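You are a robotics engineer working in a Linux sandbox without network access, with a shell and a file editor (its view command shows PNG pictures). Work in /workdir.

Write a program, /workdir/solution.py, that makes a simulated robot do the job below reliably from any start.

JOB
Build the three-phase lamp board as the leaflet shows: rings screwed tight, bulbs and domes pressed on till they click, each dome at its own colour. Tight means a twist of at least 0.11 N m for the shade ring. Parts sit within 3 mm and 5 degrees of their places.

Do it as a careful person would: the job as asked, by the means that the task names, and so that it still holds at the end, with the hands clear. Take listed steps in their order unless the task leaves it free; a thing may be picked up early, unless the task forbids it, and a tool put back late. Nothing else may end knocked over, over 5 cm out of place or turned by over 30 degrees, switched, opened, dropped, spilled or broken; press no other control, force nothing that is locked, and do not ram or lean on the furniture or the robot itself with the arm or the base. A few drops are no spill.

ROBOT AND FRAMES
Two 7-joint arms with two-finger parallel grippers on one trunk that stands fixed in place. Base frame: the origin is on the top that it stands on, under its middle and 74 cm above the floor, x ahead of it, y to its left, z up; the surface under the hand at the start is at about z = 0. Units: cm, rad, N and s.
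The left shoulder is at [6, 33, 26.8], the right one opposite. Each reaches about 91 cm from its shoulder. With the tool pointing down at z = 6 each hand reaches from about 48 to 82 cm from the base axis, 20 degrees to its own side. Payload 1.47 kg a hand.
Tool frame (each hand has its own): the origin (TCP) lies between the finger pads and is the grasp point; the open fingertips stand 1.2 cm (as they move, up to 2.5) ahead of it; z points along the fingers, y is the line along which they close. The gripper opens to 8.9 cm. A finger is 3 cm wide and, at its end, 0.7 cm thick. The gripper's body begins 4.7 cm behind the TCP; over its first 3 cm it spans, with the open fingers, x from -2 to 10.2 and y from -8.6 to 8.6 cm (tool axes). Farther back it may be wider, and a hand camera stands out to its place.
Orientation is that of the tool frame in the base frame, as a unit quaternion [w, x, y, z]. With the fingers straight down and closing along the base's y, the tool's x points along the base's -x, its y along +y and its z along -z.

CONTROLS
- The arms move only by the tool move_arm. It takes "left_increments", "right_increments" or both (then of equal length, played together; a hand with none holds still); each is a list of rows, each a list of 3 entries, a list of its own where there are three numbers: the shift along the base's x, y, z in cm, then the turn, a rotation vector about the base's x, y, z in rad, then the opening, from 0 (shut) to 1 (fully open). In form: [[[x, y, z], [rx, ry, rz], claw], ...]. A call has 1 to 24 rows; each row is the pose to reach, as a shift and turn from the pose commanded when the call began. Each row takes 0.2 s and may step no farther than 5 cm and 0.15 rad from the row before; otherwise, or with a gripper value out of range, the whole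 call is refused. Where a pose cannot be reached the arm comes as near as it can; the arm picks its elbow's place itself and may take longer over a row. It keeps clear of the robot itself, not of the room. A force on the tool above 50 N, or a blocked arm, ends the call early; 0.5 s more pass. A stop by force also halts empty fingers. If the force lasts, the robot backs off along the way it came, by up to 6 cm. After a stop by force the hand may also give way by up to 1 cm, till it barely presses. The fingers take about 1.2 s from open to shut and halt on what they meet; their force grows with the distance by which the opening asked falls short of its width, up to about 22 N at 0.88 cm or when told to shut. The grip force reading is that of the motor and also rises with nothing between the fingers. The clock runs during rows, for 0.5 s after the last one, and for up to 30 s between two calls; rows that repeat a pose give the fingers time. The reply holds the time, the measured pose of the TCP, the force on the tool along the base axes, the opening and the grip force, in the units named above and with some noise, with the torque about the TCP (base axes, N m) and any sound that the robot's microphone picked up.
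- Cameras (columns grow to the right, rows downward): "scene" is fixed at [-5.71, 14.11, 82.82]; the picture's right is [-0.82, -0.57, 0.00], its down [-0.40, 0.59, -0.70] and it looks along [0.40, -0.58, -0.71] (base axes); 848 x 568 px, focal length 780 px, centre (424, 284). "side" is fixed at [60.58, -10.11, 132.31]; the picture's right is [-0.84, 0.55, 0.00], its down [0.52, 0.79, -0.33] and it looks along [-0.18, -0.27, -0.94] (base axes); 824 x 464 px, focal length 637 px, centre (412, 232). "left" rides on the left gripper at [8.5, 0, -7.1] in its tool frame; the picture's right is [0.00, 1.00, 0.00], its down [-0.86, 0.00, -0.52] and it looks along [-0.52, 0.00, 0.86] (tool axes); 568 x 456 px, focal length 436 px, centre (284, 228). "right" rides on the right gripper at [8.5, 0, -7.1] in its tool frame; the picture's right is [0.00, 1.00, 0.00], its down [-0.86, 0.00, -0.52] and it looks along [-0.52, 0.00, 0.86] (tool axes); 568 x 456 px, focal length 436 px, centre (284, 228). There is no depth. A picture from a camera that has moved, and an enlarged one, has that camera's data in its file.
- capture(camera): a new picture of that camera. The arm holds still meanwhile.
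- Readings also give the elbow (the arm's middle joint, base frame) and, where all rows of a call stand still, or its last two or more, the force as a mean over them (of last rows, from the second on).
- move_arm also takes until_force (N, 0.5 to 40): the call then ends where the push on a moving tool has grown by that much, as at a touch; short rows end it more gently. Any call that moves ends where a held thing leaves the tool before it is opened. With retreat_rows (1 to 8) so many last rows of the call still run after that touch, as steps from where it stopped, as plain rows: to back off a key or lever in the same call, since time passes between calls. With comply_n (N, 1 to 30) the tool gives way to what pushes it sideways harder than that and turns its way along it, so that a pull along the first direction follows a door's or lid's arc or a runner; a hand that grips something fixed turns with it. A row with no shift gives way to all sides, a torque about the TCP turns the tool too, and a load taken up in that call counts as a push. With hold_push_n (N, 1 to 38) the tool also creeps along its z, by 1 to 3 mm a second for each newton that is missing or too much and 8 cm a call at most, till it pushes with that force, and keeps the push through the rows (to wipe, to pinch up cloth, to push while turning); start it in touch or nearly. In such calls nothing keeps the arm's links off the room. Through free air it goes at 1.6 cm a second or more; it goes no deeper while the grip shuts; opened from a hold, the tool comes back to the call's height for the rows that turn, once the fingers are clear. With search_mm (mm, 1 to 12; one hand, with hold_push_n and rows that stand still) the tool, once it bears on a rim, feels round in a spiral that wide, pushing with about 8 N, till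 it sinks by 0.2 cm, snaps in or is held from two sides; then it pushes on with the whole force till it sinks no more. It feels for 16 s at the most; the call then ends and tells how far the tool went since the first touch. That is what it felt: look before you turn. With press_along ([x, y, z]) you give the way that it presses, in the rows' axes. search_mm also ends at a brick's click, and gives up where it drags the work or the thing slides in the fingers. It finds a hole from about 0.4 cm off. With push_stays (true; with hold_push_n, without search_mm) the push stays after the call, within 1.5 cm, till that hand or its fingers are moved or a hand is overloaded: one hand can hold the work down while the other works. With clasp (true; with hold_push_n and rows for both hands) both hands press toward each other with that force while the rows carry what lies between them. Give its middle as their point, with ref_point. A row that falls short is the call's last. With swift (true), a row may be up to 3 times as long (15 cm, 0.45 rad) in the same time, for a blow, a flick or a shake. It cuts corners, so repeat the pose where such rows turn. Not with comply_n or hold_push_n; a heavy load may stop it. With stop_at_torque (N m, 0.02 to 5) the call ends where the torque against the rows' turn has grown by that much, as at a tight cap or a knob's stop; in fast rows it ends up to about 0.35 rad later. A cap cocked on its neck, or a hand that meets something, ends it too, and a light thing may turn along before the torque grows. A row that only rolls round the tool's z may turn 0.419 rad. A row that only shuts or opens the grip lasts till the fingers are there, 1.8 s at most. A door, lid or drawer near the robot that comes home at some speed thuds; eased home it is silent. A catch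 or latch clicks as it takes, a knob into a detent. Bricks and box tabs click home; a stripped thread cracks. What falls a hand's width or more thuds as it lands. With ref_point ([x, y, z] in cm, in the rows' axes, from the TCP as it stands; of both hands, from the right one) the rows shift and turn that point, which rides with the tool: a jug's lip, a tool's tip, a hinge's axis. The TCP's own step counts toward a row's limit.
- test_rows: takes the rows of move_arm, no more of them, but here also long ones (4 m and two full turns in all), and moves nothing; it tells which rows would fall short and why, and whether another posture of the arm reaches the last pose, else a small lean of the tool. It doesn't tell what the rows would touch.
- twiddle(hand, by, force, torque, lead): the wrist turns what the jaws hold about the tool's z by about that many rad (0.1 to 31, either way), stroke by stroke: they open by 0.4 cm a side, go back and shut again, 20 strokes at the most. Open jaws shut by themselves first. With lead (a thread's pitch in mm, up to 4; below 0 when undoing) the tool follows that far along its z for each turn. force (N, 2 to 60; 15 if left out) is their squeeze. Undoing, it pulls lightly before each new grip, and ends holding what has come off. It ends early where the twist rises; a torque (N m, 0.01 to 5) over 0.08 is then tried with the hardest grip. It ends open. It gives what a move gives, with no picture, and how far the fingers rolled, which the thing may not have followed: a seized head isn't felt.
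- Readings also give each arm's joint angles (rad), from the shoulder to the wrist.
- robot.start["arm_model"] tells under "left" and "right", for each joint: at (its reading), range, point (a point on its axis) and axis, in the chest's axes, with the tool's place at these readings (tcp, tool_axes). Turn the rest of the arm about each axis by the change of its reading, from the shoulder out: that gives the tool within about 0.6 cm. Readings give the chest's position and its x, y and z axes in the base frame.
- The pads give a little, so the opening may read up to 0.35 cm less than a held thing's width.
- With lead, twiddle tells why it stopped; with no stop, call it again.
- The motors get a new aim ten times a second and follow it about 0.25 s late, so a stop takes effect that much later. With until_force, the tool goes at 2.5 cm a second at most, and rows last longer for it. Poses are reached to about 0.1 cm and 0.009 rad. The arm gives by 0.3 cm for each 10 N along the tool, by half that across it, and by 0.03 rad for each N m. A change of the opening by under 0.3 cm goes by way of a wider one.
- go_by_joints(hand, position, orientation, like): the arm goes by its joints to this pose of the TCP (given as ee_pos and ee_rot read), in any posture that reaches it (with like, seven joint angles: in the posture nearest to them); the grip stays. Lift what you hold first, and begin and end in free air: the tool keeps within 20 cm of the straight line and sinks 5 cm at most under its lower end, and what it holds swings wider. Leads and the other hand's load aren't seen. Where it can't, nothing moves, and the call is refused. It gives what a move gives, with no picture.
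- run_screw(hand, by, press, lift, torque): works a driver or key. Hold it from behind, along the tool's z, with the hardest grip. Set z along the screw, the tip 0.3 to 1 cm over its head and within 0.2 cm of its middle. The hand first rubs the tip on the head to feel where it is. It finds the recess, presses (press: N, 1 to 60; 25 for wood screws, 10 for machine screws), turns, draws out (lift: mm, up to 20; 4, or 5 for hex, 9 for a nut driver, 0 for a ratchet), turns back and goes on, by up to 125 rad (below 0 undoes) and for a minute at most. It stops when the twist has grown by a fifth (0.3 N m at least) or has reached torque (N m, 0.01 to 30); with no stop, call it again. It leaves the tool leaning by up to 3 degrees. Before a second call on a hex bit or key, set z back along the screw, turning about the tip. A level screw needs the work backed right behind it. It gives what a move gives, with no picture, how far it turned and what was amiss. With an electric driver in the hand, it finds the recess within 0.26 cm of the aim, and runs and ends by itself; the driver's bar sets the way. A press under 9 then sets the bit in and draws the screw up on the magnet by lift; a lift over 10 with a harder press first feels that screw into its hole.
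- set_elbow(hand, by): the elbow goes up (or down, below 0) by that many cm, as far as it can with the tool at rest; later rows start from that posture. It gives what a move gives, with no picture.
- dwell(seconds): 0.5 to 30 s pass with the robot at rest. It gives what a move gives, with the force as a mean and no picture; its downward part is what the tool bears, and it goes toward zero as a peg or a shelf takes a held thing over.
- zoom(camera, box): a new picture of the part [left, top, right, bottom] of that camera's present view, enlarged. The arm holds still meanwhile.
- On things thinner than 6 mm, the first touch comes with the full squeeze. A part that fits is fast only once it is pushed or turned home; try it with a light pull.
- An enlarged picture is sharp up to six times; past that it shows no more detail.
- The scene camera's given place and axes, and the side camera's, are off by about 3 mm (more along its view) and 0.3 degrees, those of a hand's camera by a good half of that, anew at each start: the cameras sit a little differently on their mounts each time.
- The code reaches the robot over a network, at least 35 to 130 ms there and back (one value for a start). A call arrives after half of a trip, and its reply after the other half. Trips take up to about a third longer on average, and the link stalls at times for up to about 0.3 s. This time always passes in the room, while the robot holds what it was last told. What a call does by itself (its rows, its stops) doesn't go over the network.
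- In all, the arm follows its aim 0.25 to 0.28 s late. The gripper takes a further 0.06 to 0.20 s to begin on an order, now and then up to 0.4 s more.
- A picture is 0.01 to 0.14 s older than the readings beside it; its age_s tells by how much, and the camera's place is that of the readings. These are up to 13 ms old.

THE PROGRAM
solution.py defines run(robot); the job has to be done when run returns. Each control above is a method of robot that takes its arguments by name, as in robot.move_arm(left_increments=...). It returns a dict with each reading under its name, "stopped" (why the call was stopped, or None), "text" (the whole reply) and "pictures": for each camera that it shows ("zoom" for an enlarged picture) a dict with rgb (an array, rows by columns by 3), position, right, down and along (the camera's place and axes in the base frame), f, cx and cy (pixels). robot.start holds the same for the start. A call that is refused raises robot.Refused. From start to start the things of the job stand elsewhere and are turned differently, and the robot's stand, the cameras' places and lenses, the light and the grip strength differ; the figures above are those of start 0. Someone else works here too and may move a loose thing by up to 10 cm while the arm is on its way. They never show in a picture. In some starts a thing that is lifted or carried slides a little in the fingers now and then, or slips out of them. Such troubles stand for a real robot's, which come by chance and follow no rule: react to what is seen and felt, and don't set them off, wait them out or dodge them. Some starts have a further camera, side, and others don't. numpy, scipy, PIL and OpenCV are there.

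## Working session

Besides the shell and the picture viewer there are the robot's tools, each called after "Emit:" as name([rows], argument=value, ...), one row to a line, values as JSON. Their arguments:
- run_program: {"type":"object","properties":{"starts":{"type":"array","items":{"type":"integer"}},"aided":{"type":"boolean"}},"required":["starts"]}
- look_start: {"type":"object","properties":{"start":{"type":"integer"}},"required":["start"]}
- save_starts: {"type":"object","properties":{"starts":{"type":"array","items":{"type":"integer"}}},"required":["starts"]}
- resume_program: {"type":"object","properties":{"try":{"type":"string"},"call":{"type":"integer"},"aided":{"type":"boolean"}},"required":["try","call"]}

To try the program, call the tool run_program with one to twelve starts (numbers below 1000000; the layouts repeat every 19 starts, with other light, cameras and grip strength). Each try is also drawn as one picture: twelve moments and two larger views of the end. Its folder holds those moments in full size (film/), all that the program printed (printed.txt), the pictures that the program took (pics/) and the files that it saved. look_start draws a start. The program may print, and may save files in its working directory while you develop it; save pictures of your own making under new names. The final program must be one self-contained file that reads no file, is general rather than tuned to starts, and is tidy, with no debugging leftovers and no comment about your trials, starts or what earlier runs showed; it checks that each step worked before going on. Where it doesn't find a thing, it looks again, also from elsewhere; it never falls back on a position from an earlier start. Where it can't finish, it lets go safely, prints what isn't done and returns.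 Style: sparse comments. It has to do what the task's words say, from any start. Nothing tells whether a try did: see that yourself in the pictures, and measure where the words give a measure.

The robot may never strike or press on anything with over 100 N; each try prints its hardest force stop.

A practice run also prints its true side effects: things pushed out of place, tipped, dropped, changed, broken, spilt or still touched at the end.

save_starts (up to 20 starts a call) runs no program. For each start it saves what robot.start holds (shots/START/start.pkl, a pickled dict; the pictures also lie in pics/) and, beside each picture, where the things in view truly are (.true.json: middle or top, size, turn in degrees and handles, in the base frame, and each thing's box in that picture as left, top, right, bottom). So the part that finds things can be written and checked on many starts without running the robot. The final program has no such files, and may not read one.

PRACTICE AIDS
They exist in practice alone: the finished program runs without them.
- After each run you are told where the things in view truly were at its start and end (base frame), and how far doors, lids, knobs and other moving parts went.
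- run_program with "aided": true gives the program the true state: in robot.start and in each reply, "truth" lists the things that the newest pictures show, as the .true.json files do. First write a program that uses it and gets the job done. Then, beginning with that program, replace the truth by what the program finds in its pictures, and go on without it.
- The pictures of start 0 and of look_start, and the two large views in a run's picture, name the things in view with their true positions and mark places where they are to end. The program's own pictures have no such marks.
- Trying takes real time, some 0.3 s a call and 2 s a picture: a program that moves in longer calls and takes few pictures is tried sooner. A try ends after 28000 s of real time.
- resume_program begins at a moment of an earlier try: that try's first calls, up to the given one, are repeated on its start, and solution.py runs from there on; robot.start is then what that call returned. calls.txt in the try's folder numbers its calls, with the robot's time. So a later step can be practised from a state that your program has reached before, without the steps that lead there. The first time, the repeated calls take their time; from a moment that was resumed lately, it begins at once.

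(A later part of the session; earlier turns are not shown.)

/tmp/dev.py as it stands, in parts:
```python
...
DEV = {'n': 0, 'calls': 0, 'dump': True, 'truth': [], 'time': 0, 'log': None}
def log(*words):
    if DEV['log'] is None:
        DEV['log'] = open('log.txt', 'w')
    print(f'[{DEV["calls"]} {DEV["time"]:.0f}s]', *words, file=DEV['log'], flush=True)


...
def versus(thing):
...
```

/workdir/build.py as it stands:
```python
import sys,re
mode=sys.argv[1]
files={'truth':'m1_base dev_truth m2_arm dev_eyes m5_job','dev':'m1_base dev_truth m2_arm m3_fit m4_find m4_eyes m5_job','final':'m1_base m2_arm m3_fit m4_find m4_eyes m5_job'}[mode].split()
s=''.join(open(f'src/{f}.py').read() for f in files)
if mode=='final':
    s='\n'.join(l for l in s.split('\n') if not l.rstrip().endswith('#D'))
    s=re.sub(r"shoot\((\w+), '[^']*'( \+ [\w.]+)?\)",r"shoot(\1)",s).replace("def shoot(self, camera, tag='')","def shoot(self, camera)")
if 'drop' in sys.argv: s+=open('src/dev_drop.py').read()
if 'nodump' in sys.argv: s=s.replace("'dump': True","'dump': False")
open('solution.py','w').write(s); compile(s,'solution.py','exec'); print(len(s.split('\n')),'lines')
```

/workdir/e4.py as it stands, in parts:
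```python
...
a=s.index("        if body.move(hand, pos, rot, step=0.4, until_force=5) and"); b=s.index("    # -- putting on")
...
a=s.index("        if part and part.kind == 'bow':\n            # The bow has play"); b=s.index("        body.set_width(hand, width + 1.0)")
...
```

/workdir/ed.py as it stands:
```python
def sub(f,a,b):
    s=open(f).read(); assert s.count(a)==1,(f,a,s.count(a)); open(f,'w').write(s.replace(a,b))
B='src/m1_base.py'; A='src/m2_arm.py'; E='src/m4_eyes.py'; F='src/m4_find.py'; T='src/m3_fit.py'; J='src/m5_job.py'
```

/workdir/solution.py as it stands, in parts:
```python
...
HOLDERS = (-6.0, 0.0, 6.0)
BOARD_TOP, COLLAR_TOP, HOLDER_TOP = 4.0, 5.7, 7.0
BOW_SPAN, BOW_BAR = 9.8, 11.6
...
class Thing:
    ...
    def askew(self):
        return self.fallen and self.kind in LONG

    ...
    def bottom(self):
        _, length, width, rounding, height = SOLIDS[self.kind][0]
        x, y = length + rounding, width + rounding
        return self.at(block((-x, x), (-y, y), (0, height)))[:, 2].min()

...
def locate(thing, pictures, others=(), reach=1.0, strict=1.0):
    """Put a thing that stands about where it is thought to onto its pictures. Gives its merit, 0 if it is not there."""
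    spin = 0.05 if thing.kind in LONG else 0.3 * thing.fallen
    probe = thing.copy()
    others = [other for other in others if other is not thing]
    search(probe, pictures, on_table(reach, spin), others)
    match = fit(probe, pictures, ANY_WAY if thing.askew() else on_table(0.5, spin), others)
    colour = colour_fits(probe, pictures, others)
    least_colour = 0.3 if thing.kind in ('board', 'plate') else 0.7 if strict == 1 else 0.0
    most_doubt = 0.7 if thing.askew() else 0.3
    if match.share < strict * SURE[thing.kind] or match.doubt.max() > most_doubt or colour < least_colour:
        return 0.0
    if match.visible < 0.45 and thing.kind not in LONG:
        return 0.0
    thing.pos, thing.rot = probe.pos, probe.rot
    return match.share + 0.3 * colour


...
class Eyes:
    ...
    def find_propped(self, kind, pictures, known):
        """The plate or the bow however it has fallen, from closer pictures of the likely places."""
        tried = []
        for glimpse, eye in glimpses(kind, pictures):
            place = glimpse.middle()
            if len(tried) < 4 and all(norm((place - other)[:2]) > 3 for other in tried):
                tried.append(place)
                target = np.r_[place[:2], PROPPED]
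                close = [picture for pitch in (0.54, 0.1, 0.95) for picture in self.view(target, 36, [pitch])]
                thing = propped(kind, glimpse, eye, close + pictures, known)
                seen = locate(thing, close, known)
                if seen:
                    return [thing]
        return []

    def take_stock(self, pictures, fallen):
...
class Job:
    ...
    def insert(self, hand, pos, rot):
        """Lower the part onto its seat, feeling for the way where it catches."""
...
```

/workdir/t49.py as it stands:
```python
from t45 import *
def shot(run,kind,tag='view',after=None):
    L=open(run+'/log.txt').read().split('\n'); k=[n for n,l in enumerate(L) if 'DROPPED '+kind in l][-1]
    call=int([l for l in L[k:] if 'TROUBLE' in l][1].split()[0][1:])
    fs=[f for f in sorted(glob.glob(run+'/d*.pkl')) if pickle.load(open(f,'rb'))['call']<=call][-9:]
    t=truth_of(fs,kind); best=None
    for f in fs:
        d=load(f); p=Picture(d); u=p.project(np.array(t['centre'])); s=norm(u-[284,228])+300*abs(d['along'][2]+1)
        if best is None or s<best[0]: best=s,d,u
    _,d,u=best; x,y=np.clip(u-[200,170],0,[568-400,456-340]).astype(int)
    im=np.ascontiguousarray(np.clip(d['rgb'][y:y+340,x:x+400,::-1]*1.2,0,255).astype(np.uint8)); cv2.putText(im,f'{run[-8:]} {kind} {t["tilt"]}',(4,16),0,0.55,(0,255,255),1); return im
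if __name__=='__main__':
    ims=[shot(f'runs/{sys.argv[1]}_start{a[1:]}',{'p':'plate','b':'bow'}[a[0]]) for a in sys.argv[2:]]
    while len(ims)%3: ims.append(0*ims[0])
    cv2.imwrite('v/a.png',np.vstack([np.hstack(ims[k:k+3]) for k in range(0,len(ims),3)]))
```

```bash
cd /workdir && grep -l -E "slipped out" runs/*/log.txt runs/*/printed.txt 2>/dev/null | sed 's#/[a-z]*.txt##' | sort -u | while read d; do echo "$d: $(grep -h -m2 -E 'slipped out' $d/log.txt $d/printed.txt 2>/dev/null | head -1 | cut -c1-100)"; done; grep -h -E "leaves|left the|slip|thud" runs/0[23]*/log.txt | grep -v TROUBLE | cut -c1-200 | sed 's/^\[[0-9]* [0-9]*s\]//' | sort | uniq -c | sort -rn | head -12
```

```text
     34         move_arm {'heard': 'thud'}
      2         move_arm {'stopped': 'stopped in row 6 (left hand): the held thing left the tool; the commanded pose is now the measured one'}
      2         move_arm {'heard': 'thud, thud'}
      2         go_by_joints {'stopped': 'stopped (left hand): the held thing left the tool; the commanded pose is now the measured one', 'heard': 'thud', 'stopped (left hand)': 'the held thing left
      2         dwell {'heard': 'thud'}
      1         move_arm {'stopped': 'stopped in row 6 (right hand): the held thing left the tool; the commanded pose is now the measured one'}
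      1         move_arm {'heard': 'thud, thud, thud, thud'}
      1         dwell {'heard': 'thud, thud, thud'}
```

```bash
cd /workdir && grep -H -E "TROUBLE.*(left the tool)" runs/*/log.txt | cut -c1-140; grep -H -E "left the tool" runs/*/printed.txt | cut -c1-140; for d in $(grep -l -E "TROUBLE.*(left the tool)" runs/*/log.txt); do echo == $d; grep -A12 -m1 -E "TROUBLE.*(left the tool)" $d | grep -E "stock plate|MISSING" | head -2 | cut -c1-200; done
```

```text
runs/024_start3/log.txt:[57 103s] TROUBLE stopped in row 6 (left hand): the held thing left the tool; the commanded pose is now the measured
runs/024_start3/log.txt:[181 301s] TROUBLE stopped (left hand): the held thing left the tool; the commanded pose is now the measured one
runs/032_start48/log.txt:[54 90s] TROUBLE stopped in row 6 (left hand): the held thing left the tool; the commanded pose is now the measured
runs/035_start117/log.txt:[46 80s] TROUBLE stopped in row 6 (right hand): the held thing left the tool; the commanded pose is now the measur
runs/035_start117/log.txt:[311 500s] TROUBLE stopped (left hand): the held thing left the tool; the commanded pose is now the measured one
runs/023_start13/printed.txt:      [46] move_arm {'stopped': 'stopped in row 6 (left hand): the held thing left the tool; the commanded pose
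runs/023_start13/printed.txt:Trying again: stopped in row 6 (left hand): the held thing left the tool; the commanded pose is now the measure
runs/023_start13/printed.txt:<run_path>.Trouble: stopped in row 6 (left hand): the held thing left the tool; the commanded pose is now the m
runs/024_start3/printed.txt:Trying again: stopped in row 6 (left hand): the held thing left the tool; the commanded pose is now the measured
runs/024_start3/printed.txt:Trying again: stopped (left hand): the held thing left the tool; the commanded pose is now the measured one
runs/032_start48/printed.txt:Trouble: stopped in row 6 (left hand): the held thing left the tool; the commanded pose is now the measured one
runs/035_start117/printed.txt:Trouble: stopped in row 6 (right hand): the held thing left the tool; the commanded pose is now the measured o
runs/035_start117/printed.txt:Trouble: stopped (left hand): the held thing left the tool; the commanded pose is now the measured one
runs/037_start200/printed.txt:Trouble: stopped (right hand): the held thing left the tool; the commanded pose is now the measured one
== runs/024_start3/log.txt
[75 128s]   stock plate [ 20.01 -18.7    1.2 ] yaw 92.8 tilt 0.0 | err [ 0.01 -0.1   0.  ] yaw -87.0 tilt 0
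== runs/032_start48/log.txt
[71 113s]   stock plate [ 23.56 -18.56   1.2 ] yaw 85.7 tilt 0.0 | err [-0.24  0.04  0.  ] yaw -94.0 tilt 0
== runs/035_start117/log.txt
[64 100s]   stock plate [ 19.33 -18.6    1.2 ] yaw 93.3 tilt 0.0 | err [ 0.03 -0.    0.  ] yaw -87.0 tilt 0
```

```bash
cd /workdir && python3 build.py dev drop
```

```text
2294 lines
```

Emit:
run_program(starts=[6,8,11,15], aided=true)

```text
start 6: the program ran to its end; ended at 2124 s after 1133 calls; force stops 0; side effects: none; picture: runs/040_start6/film.png
truly, at the start (base frame, cm): lamp board middle [32.3, -16.8, 3.5], turned -91.0 degrees; front plate middle [15.9, -14.1, 1.4], turned -107.0 degrees; guard bow middle [34.8, -36.5, 6.6], turned 3.0 degrees; shade ring middle [12.8, 6.0, 0.6], turned -120.0 degrees; push-in bulb middle [44.1, -6.8, 2.3], turned -32.0 degrees; red lamp dome middle [23.0, 10.1, 2.9], turned -92.0 degrees; shade ring middle [31.8, 5.2, 0.6], turned 38.0 degrees; push-in bulb middle [44.9, -13.6, 2.3], turned 150.0 degrees; yellow lamp dome middle [33.9, 12.1, 2.9], turned -4.0 degrees; shade ring middle [43.5, 2.8, 0.6], turned -68.0 degrees; push-in bulb middle [41.1, -18.3, 2.7], turned -89.0 degrees; blue lamp dome middle [8.1, 15.3, 2.9], turned -104.0 degrees; fan regulator middle [40.0, 29.3, 2.0], turned -90.0 degrees; fuse holder middle [30.5, 22.0, 0.9], turned -87.0 degrees; lamp board leaflet middle [58.4, -13.6, 13.3], turned -91.0 degrees; guard stand middle [34.8, -36.5, 1.8], turned 3.0 degrees
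truly, at the end (base frame, cm): lamp board middle [32.2, -16.8, 3.5], turned -91.0 degrees; front plate middle [32.3, -16.8, 4.2], turned -91.0 degrees; guard bow middle [41.1, -31.0, 5.0], turned 26.0 degrees; shade ring middle [12.8, 6.0, 0.6], turned -120.0 degrees; push-in bulb middle [44.1, -6.8, 2.3], turned -32.0 degrees; red lamp dome middle [23.0, 10.1, 2.9], turned -92.0 degrees; shade ring middle [31.8, 5.2, 0.6], turned 38.0 degrees; push-in bulb middle [44.9, -13.6, 2.3], turned 150.0 degrees; yellow lamp dome middle [33.9, 12.1, 2.9], turned -4.0 degrees; shade ring middle [43.5, 2.8, 0.6], turned -68.0 degrees; push-in bulb middle [40.0, -23.3, 1.1], turned 44.0 degrees; blue lamp dome middle [8.1, 15.3, 2.9], turned -104.0 degrees
Trouble: test drop
plate True
Trouble: test drop
Trouble: the bow cannot be reached
Trouble: the bow cannot be reached
Trouble: the bow cannot be reached
Trouble: the bow cannot be reached
Trouble: the bow cannot be reached
Trouble: the bow cannot be reached
Trouble: the bow cannot be reached
bow False

start 8: the program ran to its end; ended at 2106 s after 1057 calls; force stops 0; side effects: pl guard on the floor; picture: runs/040_start8/film.png
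truly, at the start (base frame, cm): lamp board middle [34.6, -21.2, 3.5], turned -93.0 degrees; front plate middle [20.7, -18.5, 1.4], turned -82.0 degrees; guard bow middle [32.7, -38.6, 6.6], turned -3.0 degrees; shade ring middle [23.1, 1.8, 0.6], turned -177.0 degrees; push-in bulb middle [51.0, -16.7, 2.3], turned 12.0 degrees; red lamp dome middle [35.0, 9.8, 2.9], turned 34.0 degrees; shade ring middle [37.6, -2.5, 0.6], turned 170.0 degrees; push-in bulb middle [43.1, -21.2, 2.3], turned -68.0 degrees; yellow lamp dome middle [45.0, 9.7, 2.9], turned 37.0 degrees; shade ring middle [47.7, -0.9, 0.6], turned 2.0 degrees; push-in bulb middle [46.6, -28.8, 2.3], turned -32.0 degrees; blue lamp dome middle [13.1, 5.6, 2.9], turned -107.0 degrees; fuse holder middle [35.5, 17.0, 0.9], turned -87.0 degrees; guard stand middle [32.7, -38.6, 1.8], turned -3.0 degrees; neon indicator middle [26.0, 17.0, 1.1], turned -94.0 degrees; bulb block middle [45.6, -15.7, 0.7], turned -84.0 degrees
truly, at the end (base frame, cm): lamp board middle [34.6, -21.2, 3.5], turned -93.0 degrees; front plate middle [34.7, -21.2, 4.2], turned -92.0 degrees; guard bow middle [32.1, -59.8, -68.7], turned -137.0 degrees; shade ring middle [23.1, 1.8, 0.6], turned -177.0 degrees; push-in bulb middle [51.0, -16.7, 2.3], turned 12.0 degrees; red lamp dome middle [35.0, 9.8, 2.9], turned 34.0 degrees; shade ring middle [37.6, -2.5, 0.6], turned 170.0 degrees; push-in bulb middle [43.1, -21.2, 2.3], turned -68.0 degrees; yellow lamp dome middle [45.0, 9.7, 2.9], turned 37.0 degrees; shade ring middle [47.7, -0.9, 0.6], turned 2.0 degrees; push-in bulb middle [46.6, -28.8, 2.3], turned -32.0 degrees; blue lamp dome middle [13.1, 5.6, 2.9], turned -107.0 degrees; 6 A stock carton lid middle [10.0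, -66.3, 47.2], turned to -0.0 degrees (shut 0.0, open 170.0); stock carton middle [10.0, -67.0, 44.0], turned -180.0 degrees
truly, parts that move: 6 A stock carton lid turns from 0 (shut) to 170 (open) degrees: -0 at the start, -0 to -0 on the way, -0 at the end
Trouble: test drop
plate True
Trouble: test drop
Trouble: the next bow is not in sight
Trouble: the next bow is not in sight
Trouble: the bow cannot be reached
Trouble: the bow cannot be reached
Trouble: the bow cannot be reached
Trouble: the bow cannot be reached
Trouble: the bow cannot be reached
bow False

start 11: the program ran to its end; ended at 889 s after 497 calls; force stops 0; side effects: none; picture: runs/040_start11/film.png
truly, at the start (base frame, cm): lamp board middle [31.4, -19.5, 3.5], turned -90.0 degrees; front plate middle [20.6, -15.5, 1.4], turned -95.0 degrees; guard bow middle [30.9, -38.1, 6.6], turned -2.0 degrees; shade ring middle [18.1, 1.6, 0.6], turned -165.0 degrees; push-in bulb middle [29.4, -4.8, 2.3], turned -156.0 degrees; red lamp dome middle [26.5, 6.1, 2.9], turned 120.0 degrees; shade ring middle [36.4, 1.4, 0.6], turned -163.0 degrees; push-in bulb middle [42.8, -17.7, 2.7], turned -92.0 degrees; yellow lamp dome middle [48.2, 11.2, 2.9], turned 82.0 degrees; shade ring middle [42.9, -2.3, 0.6], turned -10.0 degrees; push-in bulb middle [41.0, -28.8, 2.3], turned 8.0 degrees; blue lamp dome middle [9.2, -1.0, 2.9], turned 41.0 degrees; lamp board leaflet middle [57.2, -15.0, 13.3], turned -90.0 degrees; fan regulator middle [40.0, 24.3, 2.0], turned -90.0 degrees; fuse holder middle [30.5, 17.0, 0.9], turned -87.0 degrees; clip-in socket middle [30.5, 24.3, 0.8], turned -93.0 degrees
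truly, at the end (base frame, cm): lamp board middle [31.4, -19.5, 3.5], turned -90.0 degrees; front plate middle [23.8, -16.9, 1.4], turned -90.0 degrees; guard bow middle [31.3, -19.5, 7.7], turned 90.0 degrees; shade ring middle [18.1, 1.6, 0.6], turned -165.0 degrees; push-in bulb middle [29.4, -4.8, 2.3], turned -156.0 degrees; red lamp dome middle [26.5, 6.1, 2.9], turned 120.0 degrees; shade ring middle [36.4, 1.4, 0.6], turned -163.0 degrees; push-in bulb middle [42.8, -17.7, 2.7], turned -92.0 degrees; yellow lamp dome middle [48.2, 11.2, 2.9], turned 82.0 degrees; shade ring middle [42.9, -2.3, 0.6], turned -10.0 degrees; push-in bulb middle [41.0, -28.8, 2.3], turned 8.0 degrees; blue lamp dome middle [9.2, -1.0, 2.9], turned 41.0 degrees
Trouble: test drop
Trouble: the plate cannot be reached
Trouble: the plate cannot be reached
Trouble: the plate cannot be reached
Trouble: the plate cannot be reached
Trouble: the plate cannot be reached
Trouble: the plate cannot be reached
Trouble: the plate cannot be reached
plate False
Trouble: test drop
Trouble: stopped in row 7 (left hand): the held thing left the tool; the commanded pose is now the measured one
bow True

start 15: the program ran to its end; ended at 454 s after 294 calls; force stops 0; side effects: none; picture: runs/040_start15/film.png
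truly, at the start (base frame, cm): lamp board middle [34.7, -30.6, 3.5], turned -90.0 degrees; front plate middle [19.4, -31.3, 1.4], turned -78.0 degrees; guard bow middle [24.6, -49.1, 6.6], turned -2.0 degrees; shade ring middle [7.0, -17.3, 0.6], turned 92.0 degrees; push-in bulb middle [43.3, -15.1, 2.3], turned 67.0 degrees; red lamp dome middle [35.1, -1.8, 2.9], turned -125.0 degrees; shade ring middle [23.5, -9.8, 0.6], turned -86.0 degrees; push-in bulb middle [48.1, -35.1, 2.7], turned -92.0 degrees; yellow lamp dome middle [44.2, 2.0, 2.9], turned -81.0 degrees; shade ring middle [36.5, -12.3, 0.6], turned 71.0 degrees; push-in bulb middle [42.8, -40.5, 2.3], turned 58.0 degrees; blue lamp dome middle [26.4, 0.7, 2.9], turned 99.0 degrees; guard stand middle [24.6, -49.1, 1.8], turned -2.0 degrees; fuse holder middle [35.5, 7.0, 0.9], turned -87.0 degrees; neon indicator middle [26.0, 7.0, 1.1], turned -94.0 degrees; lamp board leaflet middle [62.0, -26.0, 13.3], turned -91.0 degrees
truly, at the end (base frame, cm): lamp board middle [34.7, -30.6, 3.5], turned -90.0 degrees; front plate middle [34.7, -30.7, 4.2], turned -90.0 degrees; guard bow middle [34.7, -30.6, 7.7], turned -90.0 degrees; shade ring middle [7.0, -17.3, 0.6], turned 92.0 degrees; push-in bulb middle [43.3, -15.1, 2.3], turned 67.0 degrees; red lamp dome middle [35.1, -1.8, 2.9], turned -125.0 degrees; shade ring middle [23.5, -9.8, 0.6], turned -86.0 degrees; push-in bulb middle [48.1, -35.1, 2.7], turned -92.0 degrees; yellow lamp dome middle [44.2, 2.0, 2.9], turned -81.0 degrees; shade ring middle [36.5, -12.3, 0.6], turned 71.0 degrees; push-in bulb middle [42.8, -40.5, 2.3], turned 58.0 degrees; blue lamp dome middle [26.4, 0.7, 2.9], turned 99.0 degrees
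Trouble: test drop
plate True
Trouble: test drop
bow True
```

```bash
cd /workdir && for s in 8 6; do echo == $s; awk '/DROPPED bow/{f=1} f' runs/040_start$s/log.txt | grep -E "TROUBLE|FAILED|MISSING|refused|NoWay|EXCEPTION|grasp|DROPPED|RECOVERED|grip |stock bow|propped|hand over|taken|heard" | cut -c1-200 | head -22; done; python3 t49.py 040 b8 b6 p11
```

```text
== 8
[156 253s] DROPPED bow 0.05
[156 253s] TROUBLE test drop
[195 327s]   propped [54.05 -7.29 -0.36] 3 [0.36 0.8  0.72 0.15] bow [49.56 -6.94 11.07] yaw 89.4 tilt 156.6 | err [19.9  52.7  74.12] yaw -137.0 tilt 90 BIGERR
[207 350s]   propped [ 29.45 -22.56   2.89] 3 [0.35 0.38 1.   0.3 ] bow [ 27.88 -23.36  12.22] yaw 88.6 tilt 168.7 | err [-3.1  36.91 74.89] yaw -137.0 tilt 90 BIGERR
[220 373s]   propped [ 53.91 -10.38   1.31] 3 [0.5  0.81 0.08 0.16] bow [ 49.15 -10.69  11.08] yaw 90.1 tilt 154.7 | err [19.68 49.09 74.22] yaw -137.0 tilt 90 BIGERR
[231 388s]   propped [ 31.22 -18.25  -1.54] 3 [0.55 0.18 1.   0.99] bow [ 34.52 -17.05 -15.91] yaw 91.3 tilt 18.6 | err [ 1.07 41.32 58.62] yaw -137.0 tilt 90 BIGERR
[231 388s]   stock MISSING  bow 1
[281 509s]   propped [ 40.05 -18.87   3.13] 3 [0.49 0.54 0.3  0.69] bow [ 37.76 -18.47 -12.42] yaw 87.9 tilt 8.9 | err [ 6.38 40.72 62.36] yaw -137.0 tilt 90 BIGERR
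[295 531s]   propped [36.44 29.81  3.96] 3 [0.48 0.83 0.33 0.22] bow [36.4  42.44  1.17] yaw 0.5 tilt 90.0 | err [ 4.35 96.09 69.87] yaw -137.0 tilt 90 BIGERR
[309 556s]   propped [ 54.08 -28.06  -1.73] 3 [0.42 0.8  0.   0.17] bow [ 53.59 -27.23  12.48] yaw 90.1 tilt 177.7 | err [21.74 32.55 75.04] yaw -137.0 tilt 90 BIGERR
[319 579s]   propped [ 26.95 -47.18   1.87] 2 [0.51 0.75 0.25 0.45] bow [ 28.76 -50.24 -10.03] yaw 3.7 tilt 17.7 | err [-4.34 11.13 64.53] yaw -137.0 tilt 90 BIGERR
[319 579s]   stock MISSING  bow 1
[319 579s] TROUBLE the next bow is not in sight
[355 650s]   propped [ 54.12 -17.14   0.57] 3 [0.49 0.78 0.25 0.16] bow [ 54.44 -17.19  11.94] yaw 89.9 tilt 178.4 | err [22.19 42.53 74.49] yaw -137.0 tilt 90 BIGERR
[368 673s]   propped [ 54.44 -12.29  -1.87] 3 [0.51 0.76 0.33 0.24] bow [ 56.68 -11.34 -11.56] yaw 92.0 tilt 12.9 | err [23.21 48.28 63.13] yaw -137.0 tilt 90 BIGERR
[380 695s]   propped [ 29.63 -19.88   5.34] 3 [0.45 0.52 1.   0.22] bow [ 33.35 -19.65  12.58] yaw 88.8 tilt 164.7 | err [-0.3  40.59 75.35] yaw -137.0 tilt 90 BIGERR
[390 710s]   propped [ 29.43 -23.45   2.71] 3 [0.4  0.53 1.   0.22] bow [ 33.38 -24.04  11.74] yaw 87.3 tilt 163.0 | err [-0.47 36.15 74.56] yaw -137.0 tilt 90 BIGERR
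[390 710s]   stock MISSING  bow 1
[441 836s]   propped [ 39.16 -19.47  -0.62] 3 [0.68 0.48 0.   0.62] bow [ 37.53 -20.39 -11.82] yaw 88.4 tilt 9.7 | err [ 6.32 39.93 62.94] yaw -137.0 tilt 90 BIGERR
[451 854s]   propped [ 34.34 -33.86   3.47] 3 [0.5  0.49 0.   0.22] bow [ 33.6  -36.12 -11.28] yaw 176.7 tilt 5.9 | err [ 2.04 24.   63.54] yaw -137.0 tilt 90 BIGERR
[463 879s]   propped [ 26.99 -47.22   1.8 ] 2 [0.51 0.75 0.25 0.45] bow [ 27.64 -50.35 -10.59] yaw 1.3 tilt 15.0 | err [-4.84 10.99 64.05] yaw -137.0 tilt 90 BIGERR
[476 902s]   propped [ 54.12 -17.14   0.57] 3 [0.51 0.8  0.19 0.18] bow [ 55.03 -16.86  12.19] yaw 90.0 tilt 175.3 | err [22.43 42.86 74.76] yaw -137.0 tilt 90 BIGERR
== 6
[164 263s] DROPPED bow 0.7
[164 263s] TROUBLE test drop
[202 335s]   propped [ 38.86 -27.49   2.77] 3 [0.77 0.83 0.97 0.08] bow [ 43.11 -34.48   9.56] yaw 26.4 tilt 138.9 | err [ 0.02  0.04 -0.07] yaw 26.0 tilt 138
[202 335s]   stock bow [ 43.11 -34.48   9.56] yaw 26.4 tilt 138.9 | err [ 0.02  0.04 -0.07] yaw 26.0 tilt 138
[202 335s] TROUBLE the bow cannot be reached
[241 408s]   propped [ 36.67 -17.67  -2.23] 3 [0.56 0.36 0.78 0.55] bow [ 35.37 -15.61 -12.5 ] yaw 89.4 tilt 14.5 | err [ -5.03  14.02 -11.54] yaw 26.0 tilt 138 BIGERR
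[254 426s]   propped [ 39.61 -27.64   2.61] 3 [0.63 0.73 0.97 0.2 ] bow [ 44.62 -37.98   3.  ] yaw 26.8 tilt 101.1 | err [ 0.73 -1.63 -3.19] yaw 26.0 tilt 138 BIGERR
[266 450s]   propped [ 28.3  -13.07  -0.27] 3 [0.5  0.51 1.   0.28] bow [ 31.54 -14.    12.7 ] yaw 91.1 tilt 162.1 | err [-11.46  16.97   1.85] yaw 26.0 tilt 138 BIGERR
[279 467s]   propped [ 40.27 -15.89  -2.15] 3 [0.39 0.64 0.   0.22] bow [ 38.53 -15.5  -11.6 ] yaw 91.1 tilt 6.0 | err [ -2.09  15.07 -10.48] yaw 26.0 tilt 138 BIGERR
[279 467s]   stock MISSING  bow 1
[337 610s]   propped [ 27.17 -12.66   3.22] 3 [0.39 0.48 1.   0.31] bow [ 32.93 -13.69  11.96] yaw 90.5 tilt 153.9 | err [-10.88  17.41   1.44] yaw 26.0 tilt 138 BIGERR
[350 630s]   propped [ 37.17 -13.46   2.07] 3 [0.37 0.77 0.5  0.12] bow [ 36.18 -13.56  15.57] yaw 87.5 tilt 171.8 | err [-4.09 17.75  4.49] yaw 26.0 tilt 138 BIGERR
[374 665s]   propped [32.2  35.33  2.59] 3 [0.43 0.83 0.67 0.23] bow [32.01 47.49  0.94] yaw 0.7 tilt 89.6 | err [-9.01 72.34 -4.02] yaw 26.0 tilt 138 BIGERR
[388 690s]   propped [ 36.67 -17.67  -2.23] 3 [0.48 0.7  0.69 0.28] bow [ 35.48 -19.24 -13.83] yaw 92.2 tilt 10.4 | err [ -5.1   12.74 -12.78] yaw 26.0 tilt 138 BIGERR
[388 690s]   stock MISSING  bow 1
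[388 690s] TROUBLE the bow cannot be reached
[427 765s]   propped [ 37.   -17.48  -0.39] 3 [0.5  0.66 0.52 0.37] bow [ 35.3  -15.66 -13.22] yaw 89.7 tilt 10.9 | err [ -5.09  14.42 -12.18] yaw 26.0 tilt 138 BIGERR
[441 784s]   propped [ 39.31 -27.87   1.16] 3 [0.49 0.74 1.   0.24] bow [ 34.17 -17.53   1.52] yaw 26.7 tilt 93.6 | err [-4.19  7.98 -3.86] yaw 26.0 tilt 138 BIGERR
[453 808s]   propped [ 27.89 -14.     2.49] 3 [0.49 0.55 1.   0.31] bow [ 31.41 -14.25  13.18] yaw 89.7 tilt 162.4 | err [-11.54  16.94   2.32] yaw 26.0 tilt 138 BIGERR
[466 825s]   propped [ 40.11 -15.84  -2.  ] 3 [0.36 0.77 0.   0.14] bow [ 34.13 -16.31  10.81] yaw 91.1 tilt 153.0 | err [-4.19 14.88  0.33] yaw 26.0 tilt 138 BIGERR
[466 825s]   stock MISSING  bow 1
[524 964s]   propped [ 27.22 -12.8    3.13] 3 [0.47 0.5  1.   0.3 ] bow [ 30.37 -13.4   12.8 ] yaw 89.3 tilt 167.4 | err [-12.07  17.52   1.8 ] yaw 26.0 tilt 138 BIGERR
```

View /workdir/v/a.png

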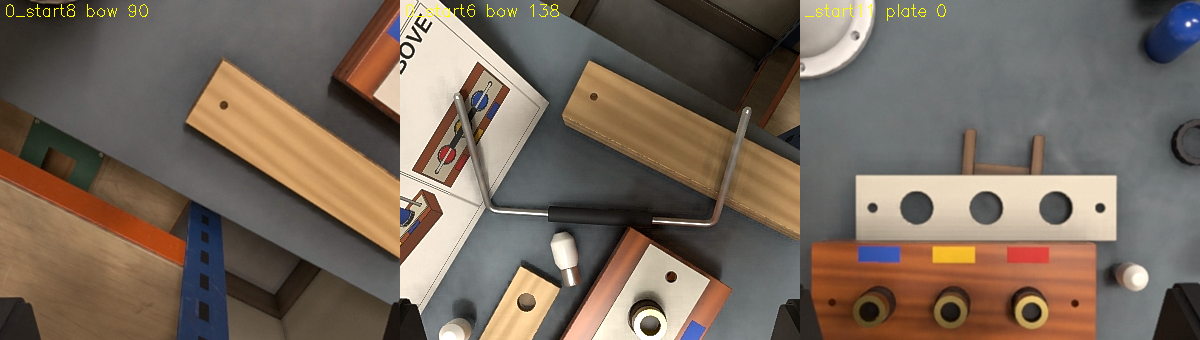

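```bash
cd /workdir && grep -E "stock bow" runs/040_start8/log.txt | cut -c1-160; grep -B1 -E "stock bow" runs/040_start8/log.txt | grep propped | cut -c1-160; grep -h -B1 -E "stock bow" runs/03[89]_*/log.txt runs/040_start1*/log.txt | grep propped | cut -c1-170
```

```text
[33 55s]   stock bow [ 32.73 -38.69   0.45] yaw 178.1 tilt 0.0 | err [ 0.03 -0.09  0.  ] yaw -3.0 tilt 0
[103 170s]   stock bow [ 32.78 -38.68   0.45] yaw 178.2 tilt 0.0 | err [ 0.08 -0.08  0.  ] yaw -3.0 tilt 0
[520 981s]   stock bow [ 41.86 -19.69   2.25] yaw 87.5 tilt 91.9 | err [ 3.62 40.39 70.74] yaw -137.0 tilt 90 BIGERR
[520 981s]   propped [ 29.64 -19.89   5.22] 3 [0.7  0.36 1.   0.34] bow [ 41.86 -19.69   2.25] yaw 87.5 tilt 91.9 | err [ 3.62 40.39 70.74] yaw -137.0 tilt 90 B
[762 1509s]   propped [ 47.32 -25.02   1.35] 3 [0.85 0.83 1.   0.08] bow [ 54.7  -21.5   10.13] yaw 115.3 tilt 134.3 | err [-0.08  0.03 -0.07] yaw -65.0 tilt 134
[830 1685s]   propped [ 47.32 -25.02   1.35] 3 [0.82 0.83 1.   0.07] bow [ 54.71 -21.47  10.09] yaw 115.2 tilt 134.2 | err [-0.07  0.04 -0.09] yaw -65.0 tilt 134
[347 569s]   propped [ 24.04 -56.22   0.97] 3 [0.7  0.84 1.   0.15] bow [ 19.83 -65.33   6.86] yaw 156.9 tilt 120.8 | err [ -1.95 -12.23  -2.89] yaw -13.0 tilt 0 BIGERR
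[385 643s]   propped [ 23.68 -55.37   2.52] 3 [0.76 0.83 1.   0.13] bow [ 20.32 -65.3    7.26] yaw 157.4 tilt 123.5 | err [ -1.7  -12.26  -2.73] yaw -13.0 tilt 0 BIGERR
[525 908s]   propped [ 23.57 -55.5    2.62] 3 [0.75 0.83 1.   0.14] bow [ 20.19 -65.58   6.69] yaw 157.7 tilt 120.1 | err [ -1.79 -12.36  -2.99] yaw -13.0 tilt 0 BIGERR
[678 1209s]   propped [ 23.73 -55.57   2.68] 3 [0.75 0.84 1.   0.17] bow [ 20.18 -65.75   6.37] yaw 157.0 tilt 118.8 | err [ -1.8  -12.45  -3.19] yaw -13.0 tilt 0 BIGERR
[744 1326s]   propped [ 23.96 -56.03   1.42] 3 [0.76 0.83 1.   0.16] bow [ 20.05 -65.82   6.25] yaw 156.8 tilt 117.6 | err [ -1.85 -12.49  -3.2 ] yaw -13.0 tilt 0 BIGERR
[807 1438s]   propped [ 23.72 -55.33   2.58] 3 [0.78 0.83 1.   0.13] bow [ 20.26 -65.29   7.19] yaw 157.8 tilt 123.1 | err [ -1.75 -12.24  -2.78] yaw -13.0 tilt 0 BIGERR
[647 1133s]   propped [ 38.43 -29.3    4.62] 3 [0.78 0.83 0.91 0.1 ] bow [ 40.24 -36.62   9.51] yaw 10.4 tilt 138.1 | err [-0.05  0.18  0.33] yaw 12.0 tilt 136 BIGERR
[714 1258s]   propped [ 38.32 -28.84   2.42] 3 [0.77 0.83 0.94 0.1 ] bow [ 40.26 -36.78   9.1 ] yaw 12.2 tilt 137.7 | err [-0.02  0.07 -0.04] yaw 12.0 tilt 136
[1000 1816s]   propped [ 38.49 -29.14   1.06] 3 [0.72 0.83 0.91 0.14] bow [ 40.33 -37.93   8.07] yaw 11.3 tilt 129.6 | err [ 0.03 -0.48 -0.45] yaw 12.0 tilt 136 BIGERR
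[1067 1936s]   propped [ 38.5  -29.14   1.13] 3 [0.76 0.83 0.88 0.08] bow [ 40.29 -37.06   9.18] yaw 11.9 tilt 136.2 | err [ 0.02 -0.1   0.14] yaw 12.0 tilt 136
[1168 2102s]   propped [ 38.58 -29.11   0.72] 3 [0.8  0.83 0.91 0.08] bow [ 40.34 -36.89   8.97] yaw 11.5 tilt 136.8 | err [ 0.04  0.02 -0.11] yaw 12.0 tilt 136
[1237 2223s]   propped [ 38.73 -29.24   0.5 ] 3 [0.68 0.77 0.91 0.15] bow [ 39.68 -29.05 -10.94] yaw 13.0 tilt 5.1 | err [-0.26  3.69 -9.42] yaw 12.0 tilt 136 BIGERR
[199 330s]   propped [ 43.48 -28.91   2.58] 3 [0.85 0.83 1.   0.08] bow [ 36.67 -22.66   7.54] yaw 46.4 tilt 126.7 | err [ 0.02 -0.08 -0.04] yaw 46.0 tilt 126
[242 412s]   propped [ 43.48 -28.93   2.74] 3 [0.85 0.83 1.   0.08] bow [ 36.63 -22.63   7.49] yaw 46.5 tilt 126.3 | err [ 0.   -0.06 -0.05] yaw 46.0 tilt 126
[284 491s]   propped [ 43.14 -29.29   2.74] 3 [0.87 0.84 1.   0.08] bow [ 36.65 -22.64   7.53] yaw 46.3 tilt 126.7 | err [ 0.02 -0.05 -0.04] yaw 46.0 tilt 126
[327 571s]   propped [ 43.46 -28.97   2.38] 3 [0.87 0.83 1.   0.08] bow [ 36.61 -22.63   7.5 ] yaw 46.3 tilt 126.4 | err [-0.01 -0.05 -0.05] yaw 46.0 tilt 126
[370 650s]   propped [ 43.49 -28.94   2.73] 3 [0.86 0.84 1.   0.08] bow [ 36.65 -22.65   7.52] yaw 46.4 tilt 126.6 | err [ 0.02 -0.06 -0.05] yaw 46.0 tilt 126
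[413 731s]   propped [ 43.49 -28.89   2.9 ] 3 [0.87 0.83 1.   0.08] bow [ 36.62 -22.62   7.53] yaw 46.3 tilt 126.3 | err [ 0.   -0.05 -0.01] yaw 46.0 tilt 126
[455 814s]   propped [ 43.2  -29.22   2.15] 3 [0.86 0.84 1.   0.08] bow [ 36.63 -22.6    7.5 ] yaw 46.3 tilt 126.3 | err [ 0.   -0.03 -0.04] yaw 46.0 tilt 126
[345 640s]   propped [ 17.86 -21.54   2.77] 3 [0.85 0.83 1.   0.11] bow [ 27.81 -26.13   4.73] yaw 66.6 tilt 106.1 | err [-0.02 -0.08  0.03] yaw -113.0 tilt 105
[420 781s]   propped [ 19.17 -19.51   2.47] 3 [0.86 0.84 1.   0.11] bow [ 28.81 -25.4    5.27] yaw 65.7 tilt 107.8 | err [ 0.   -0.04  0.09] yaw -114.0 tilt 107
[199 329s]   propped [ 27.53 -49.63   3.12] 3 [0.81 0.83 1.   0.16] bow [ 33.4  -40.29   0.17] yaw 146.5 tilt 68.3 | err [ 0.08 -0.07  0.04] yaw -34.0 tilt 69
```

```bash
cd /workdir && cat > /tmp/p3.py <<'EOF'
import sys; sys.path.insert(0,'/workdir')
from ed import *
sub(F,"most_doubt = 0.7 if thing.askew() else 0.3","most_doubt = 0.7 if thing.askew() and len(pictures) == 1 else 0.3")
sub(E,"""                seen = locate(thing, close, known)
                log('  propped', place, len(close), DEV['match'], versus(thing))  #D
                if seen:
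                    return [thing]
""","""                if locate(thing, close, known) and thing.bottom() > -0.8:
                    return [thing]
                log('  propped', place, len(close), DEV['match'], versus(thing))  #D
""")
EOF
python3 /tmp/p3.py && rm -rf src_bak_041 && cp -r src src_bak_041 && python3 build.py final && awk 'length>120' solution.py | wc -l && python3 - <<'EOF'
import ast,builtins,re
s=open('/workdir/solution.py').read(); t=ast.parse(s)
names={n.id for n in ast.walk(t) if isinstance(n,ast.Name) and isinstance(n.ctx,ast.Load)}
defs={n.id for n in ast.walk(t) if isinstance(n,ast.Name) and not isinstance(n.ctx,ast.Load)}|{n.name for n in ast.walk(t) if isinstance(n,(ast.FunctionDef,ast.ClassDef))}|{a.arg for a in ast.walk(t) if isinstance(a,ast.arg)}|{(a.asname or a.name) for a in ast.walk(t) if isinstance(a,ast.alias)}|{n.name for n in ast.walk(t) if isinstance(n,ast.ExceptHandler)}
print('undefined',names-defs-set(dir(builtins)))
attrs={n.attr for n in ast.walk(t) if isinstance(n,ast.Attribute)}
print('unused',{d for d in defs if d and d not in names and d not in attrs})
print(re.findall(r'\n\n\n\n+',s).__len__())
EOF
```

```text
2150 lines
0
undefined set()
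unused {'__init__', 'COLLAR_TOP', '_'}
0
```

```bash
cd /workdir && python3 - <<'EOF'
from ed import *
sub(B,"BOARD_TOP, COLLAR_TOP, HOLDER_TOP = 4.0, 5.7, 7.0","BOARD_TOP, HOLDER_TOP = 4.0, 7.0")
EOF
rm -rf src_bak_041 && cp -r src src_bak_041 && python3 build.py final && cp solution.py solution_041.py && grep -n "#" solution.py | cut -c1-150 | head -40
```

```text
2150 lines
31:# Upright prisms round each thing: shift along it, half length, half width, rounding, height.
210:# ---------------------------------------------------------------- arms
216:# Balls (x, y, z, radius) round the right arm's links, from its shoulder, with all joints at zero.
392:    # -- planning
491:    # -- moving
602:# ---------------------------------------------------------------- shapes and their fit to pictures
659:# What hides other things, as convex pieces.
671:# What a part hides of itself.
916:# ---------------------------------------------------------------- finding things
922:# What each kind looks like from above, and the height at which its outline is widest.
1063:# Heights at which a loose thing's underside may be, and how much of its outline must be on edges.
1308:    # -- the first look
1366:    # -- loose things
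1457:    # -- the board
1509:    # -- a part in the hand
1559:# ---------------------------------------------------------------- the job
1561:# Width between the pads, opening to come down with, height of the fingertips on the part.
1564:# Height of a part's underside over its seat: clear of what it may first touch, and where the fit gets tight.
1706:    # -- picking up
1851:    # -- putting on
1995:    # -- screwing
2071:    # -- the whole
```

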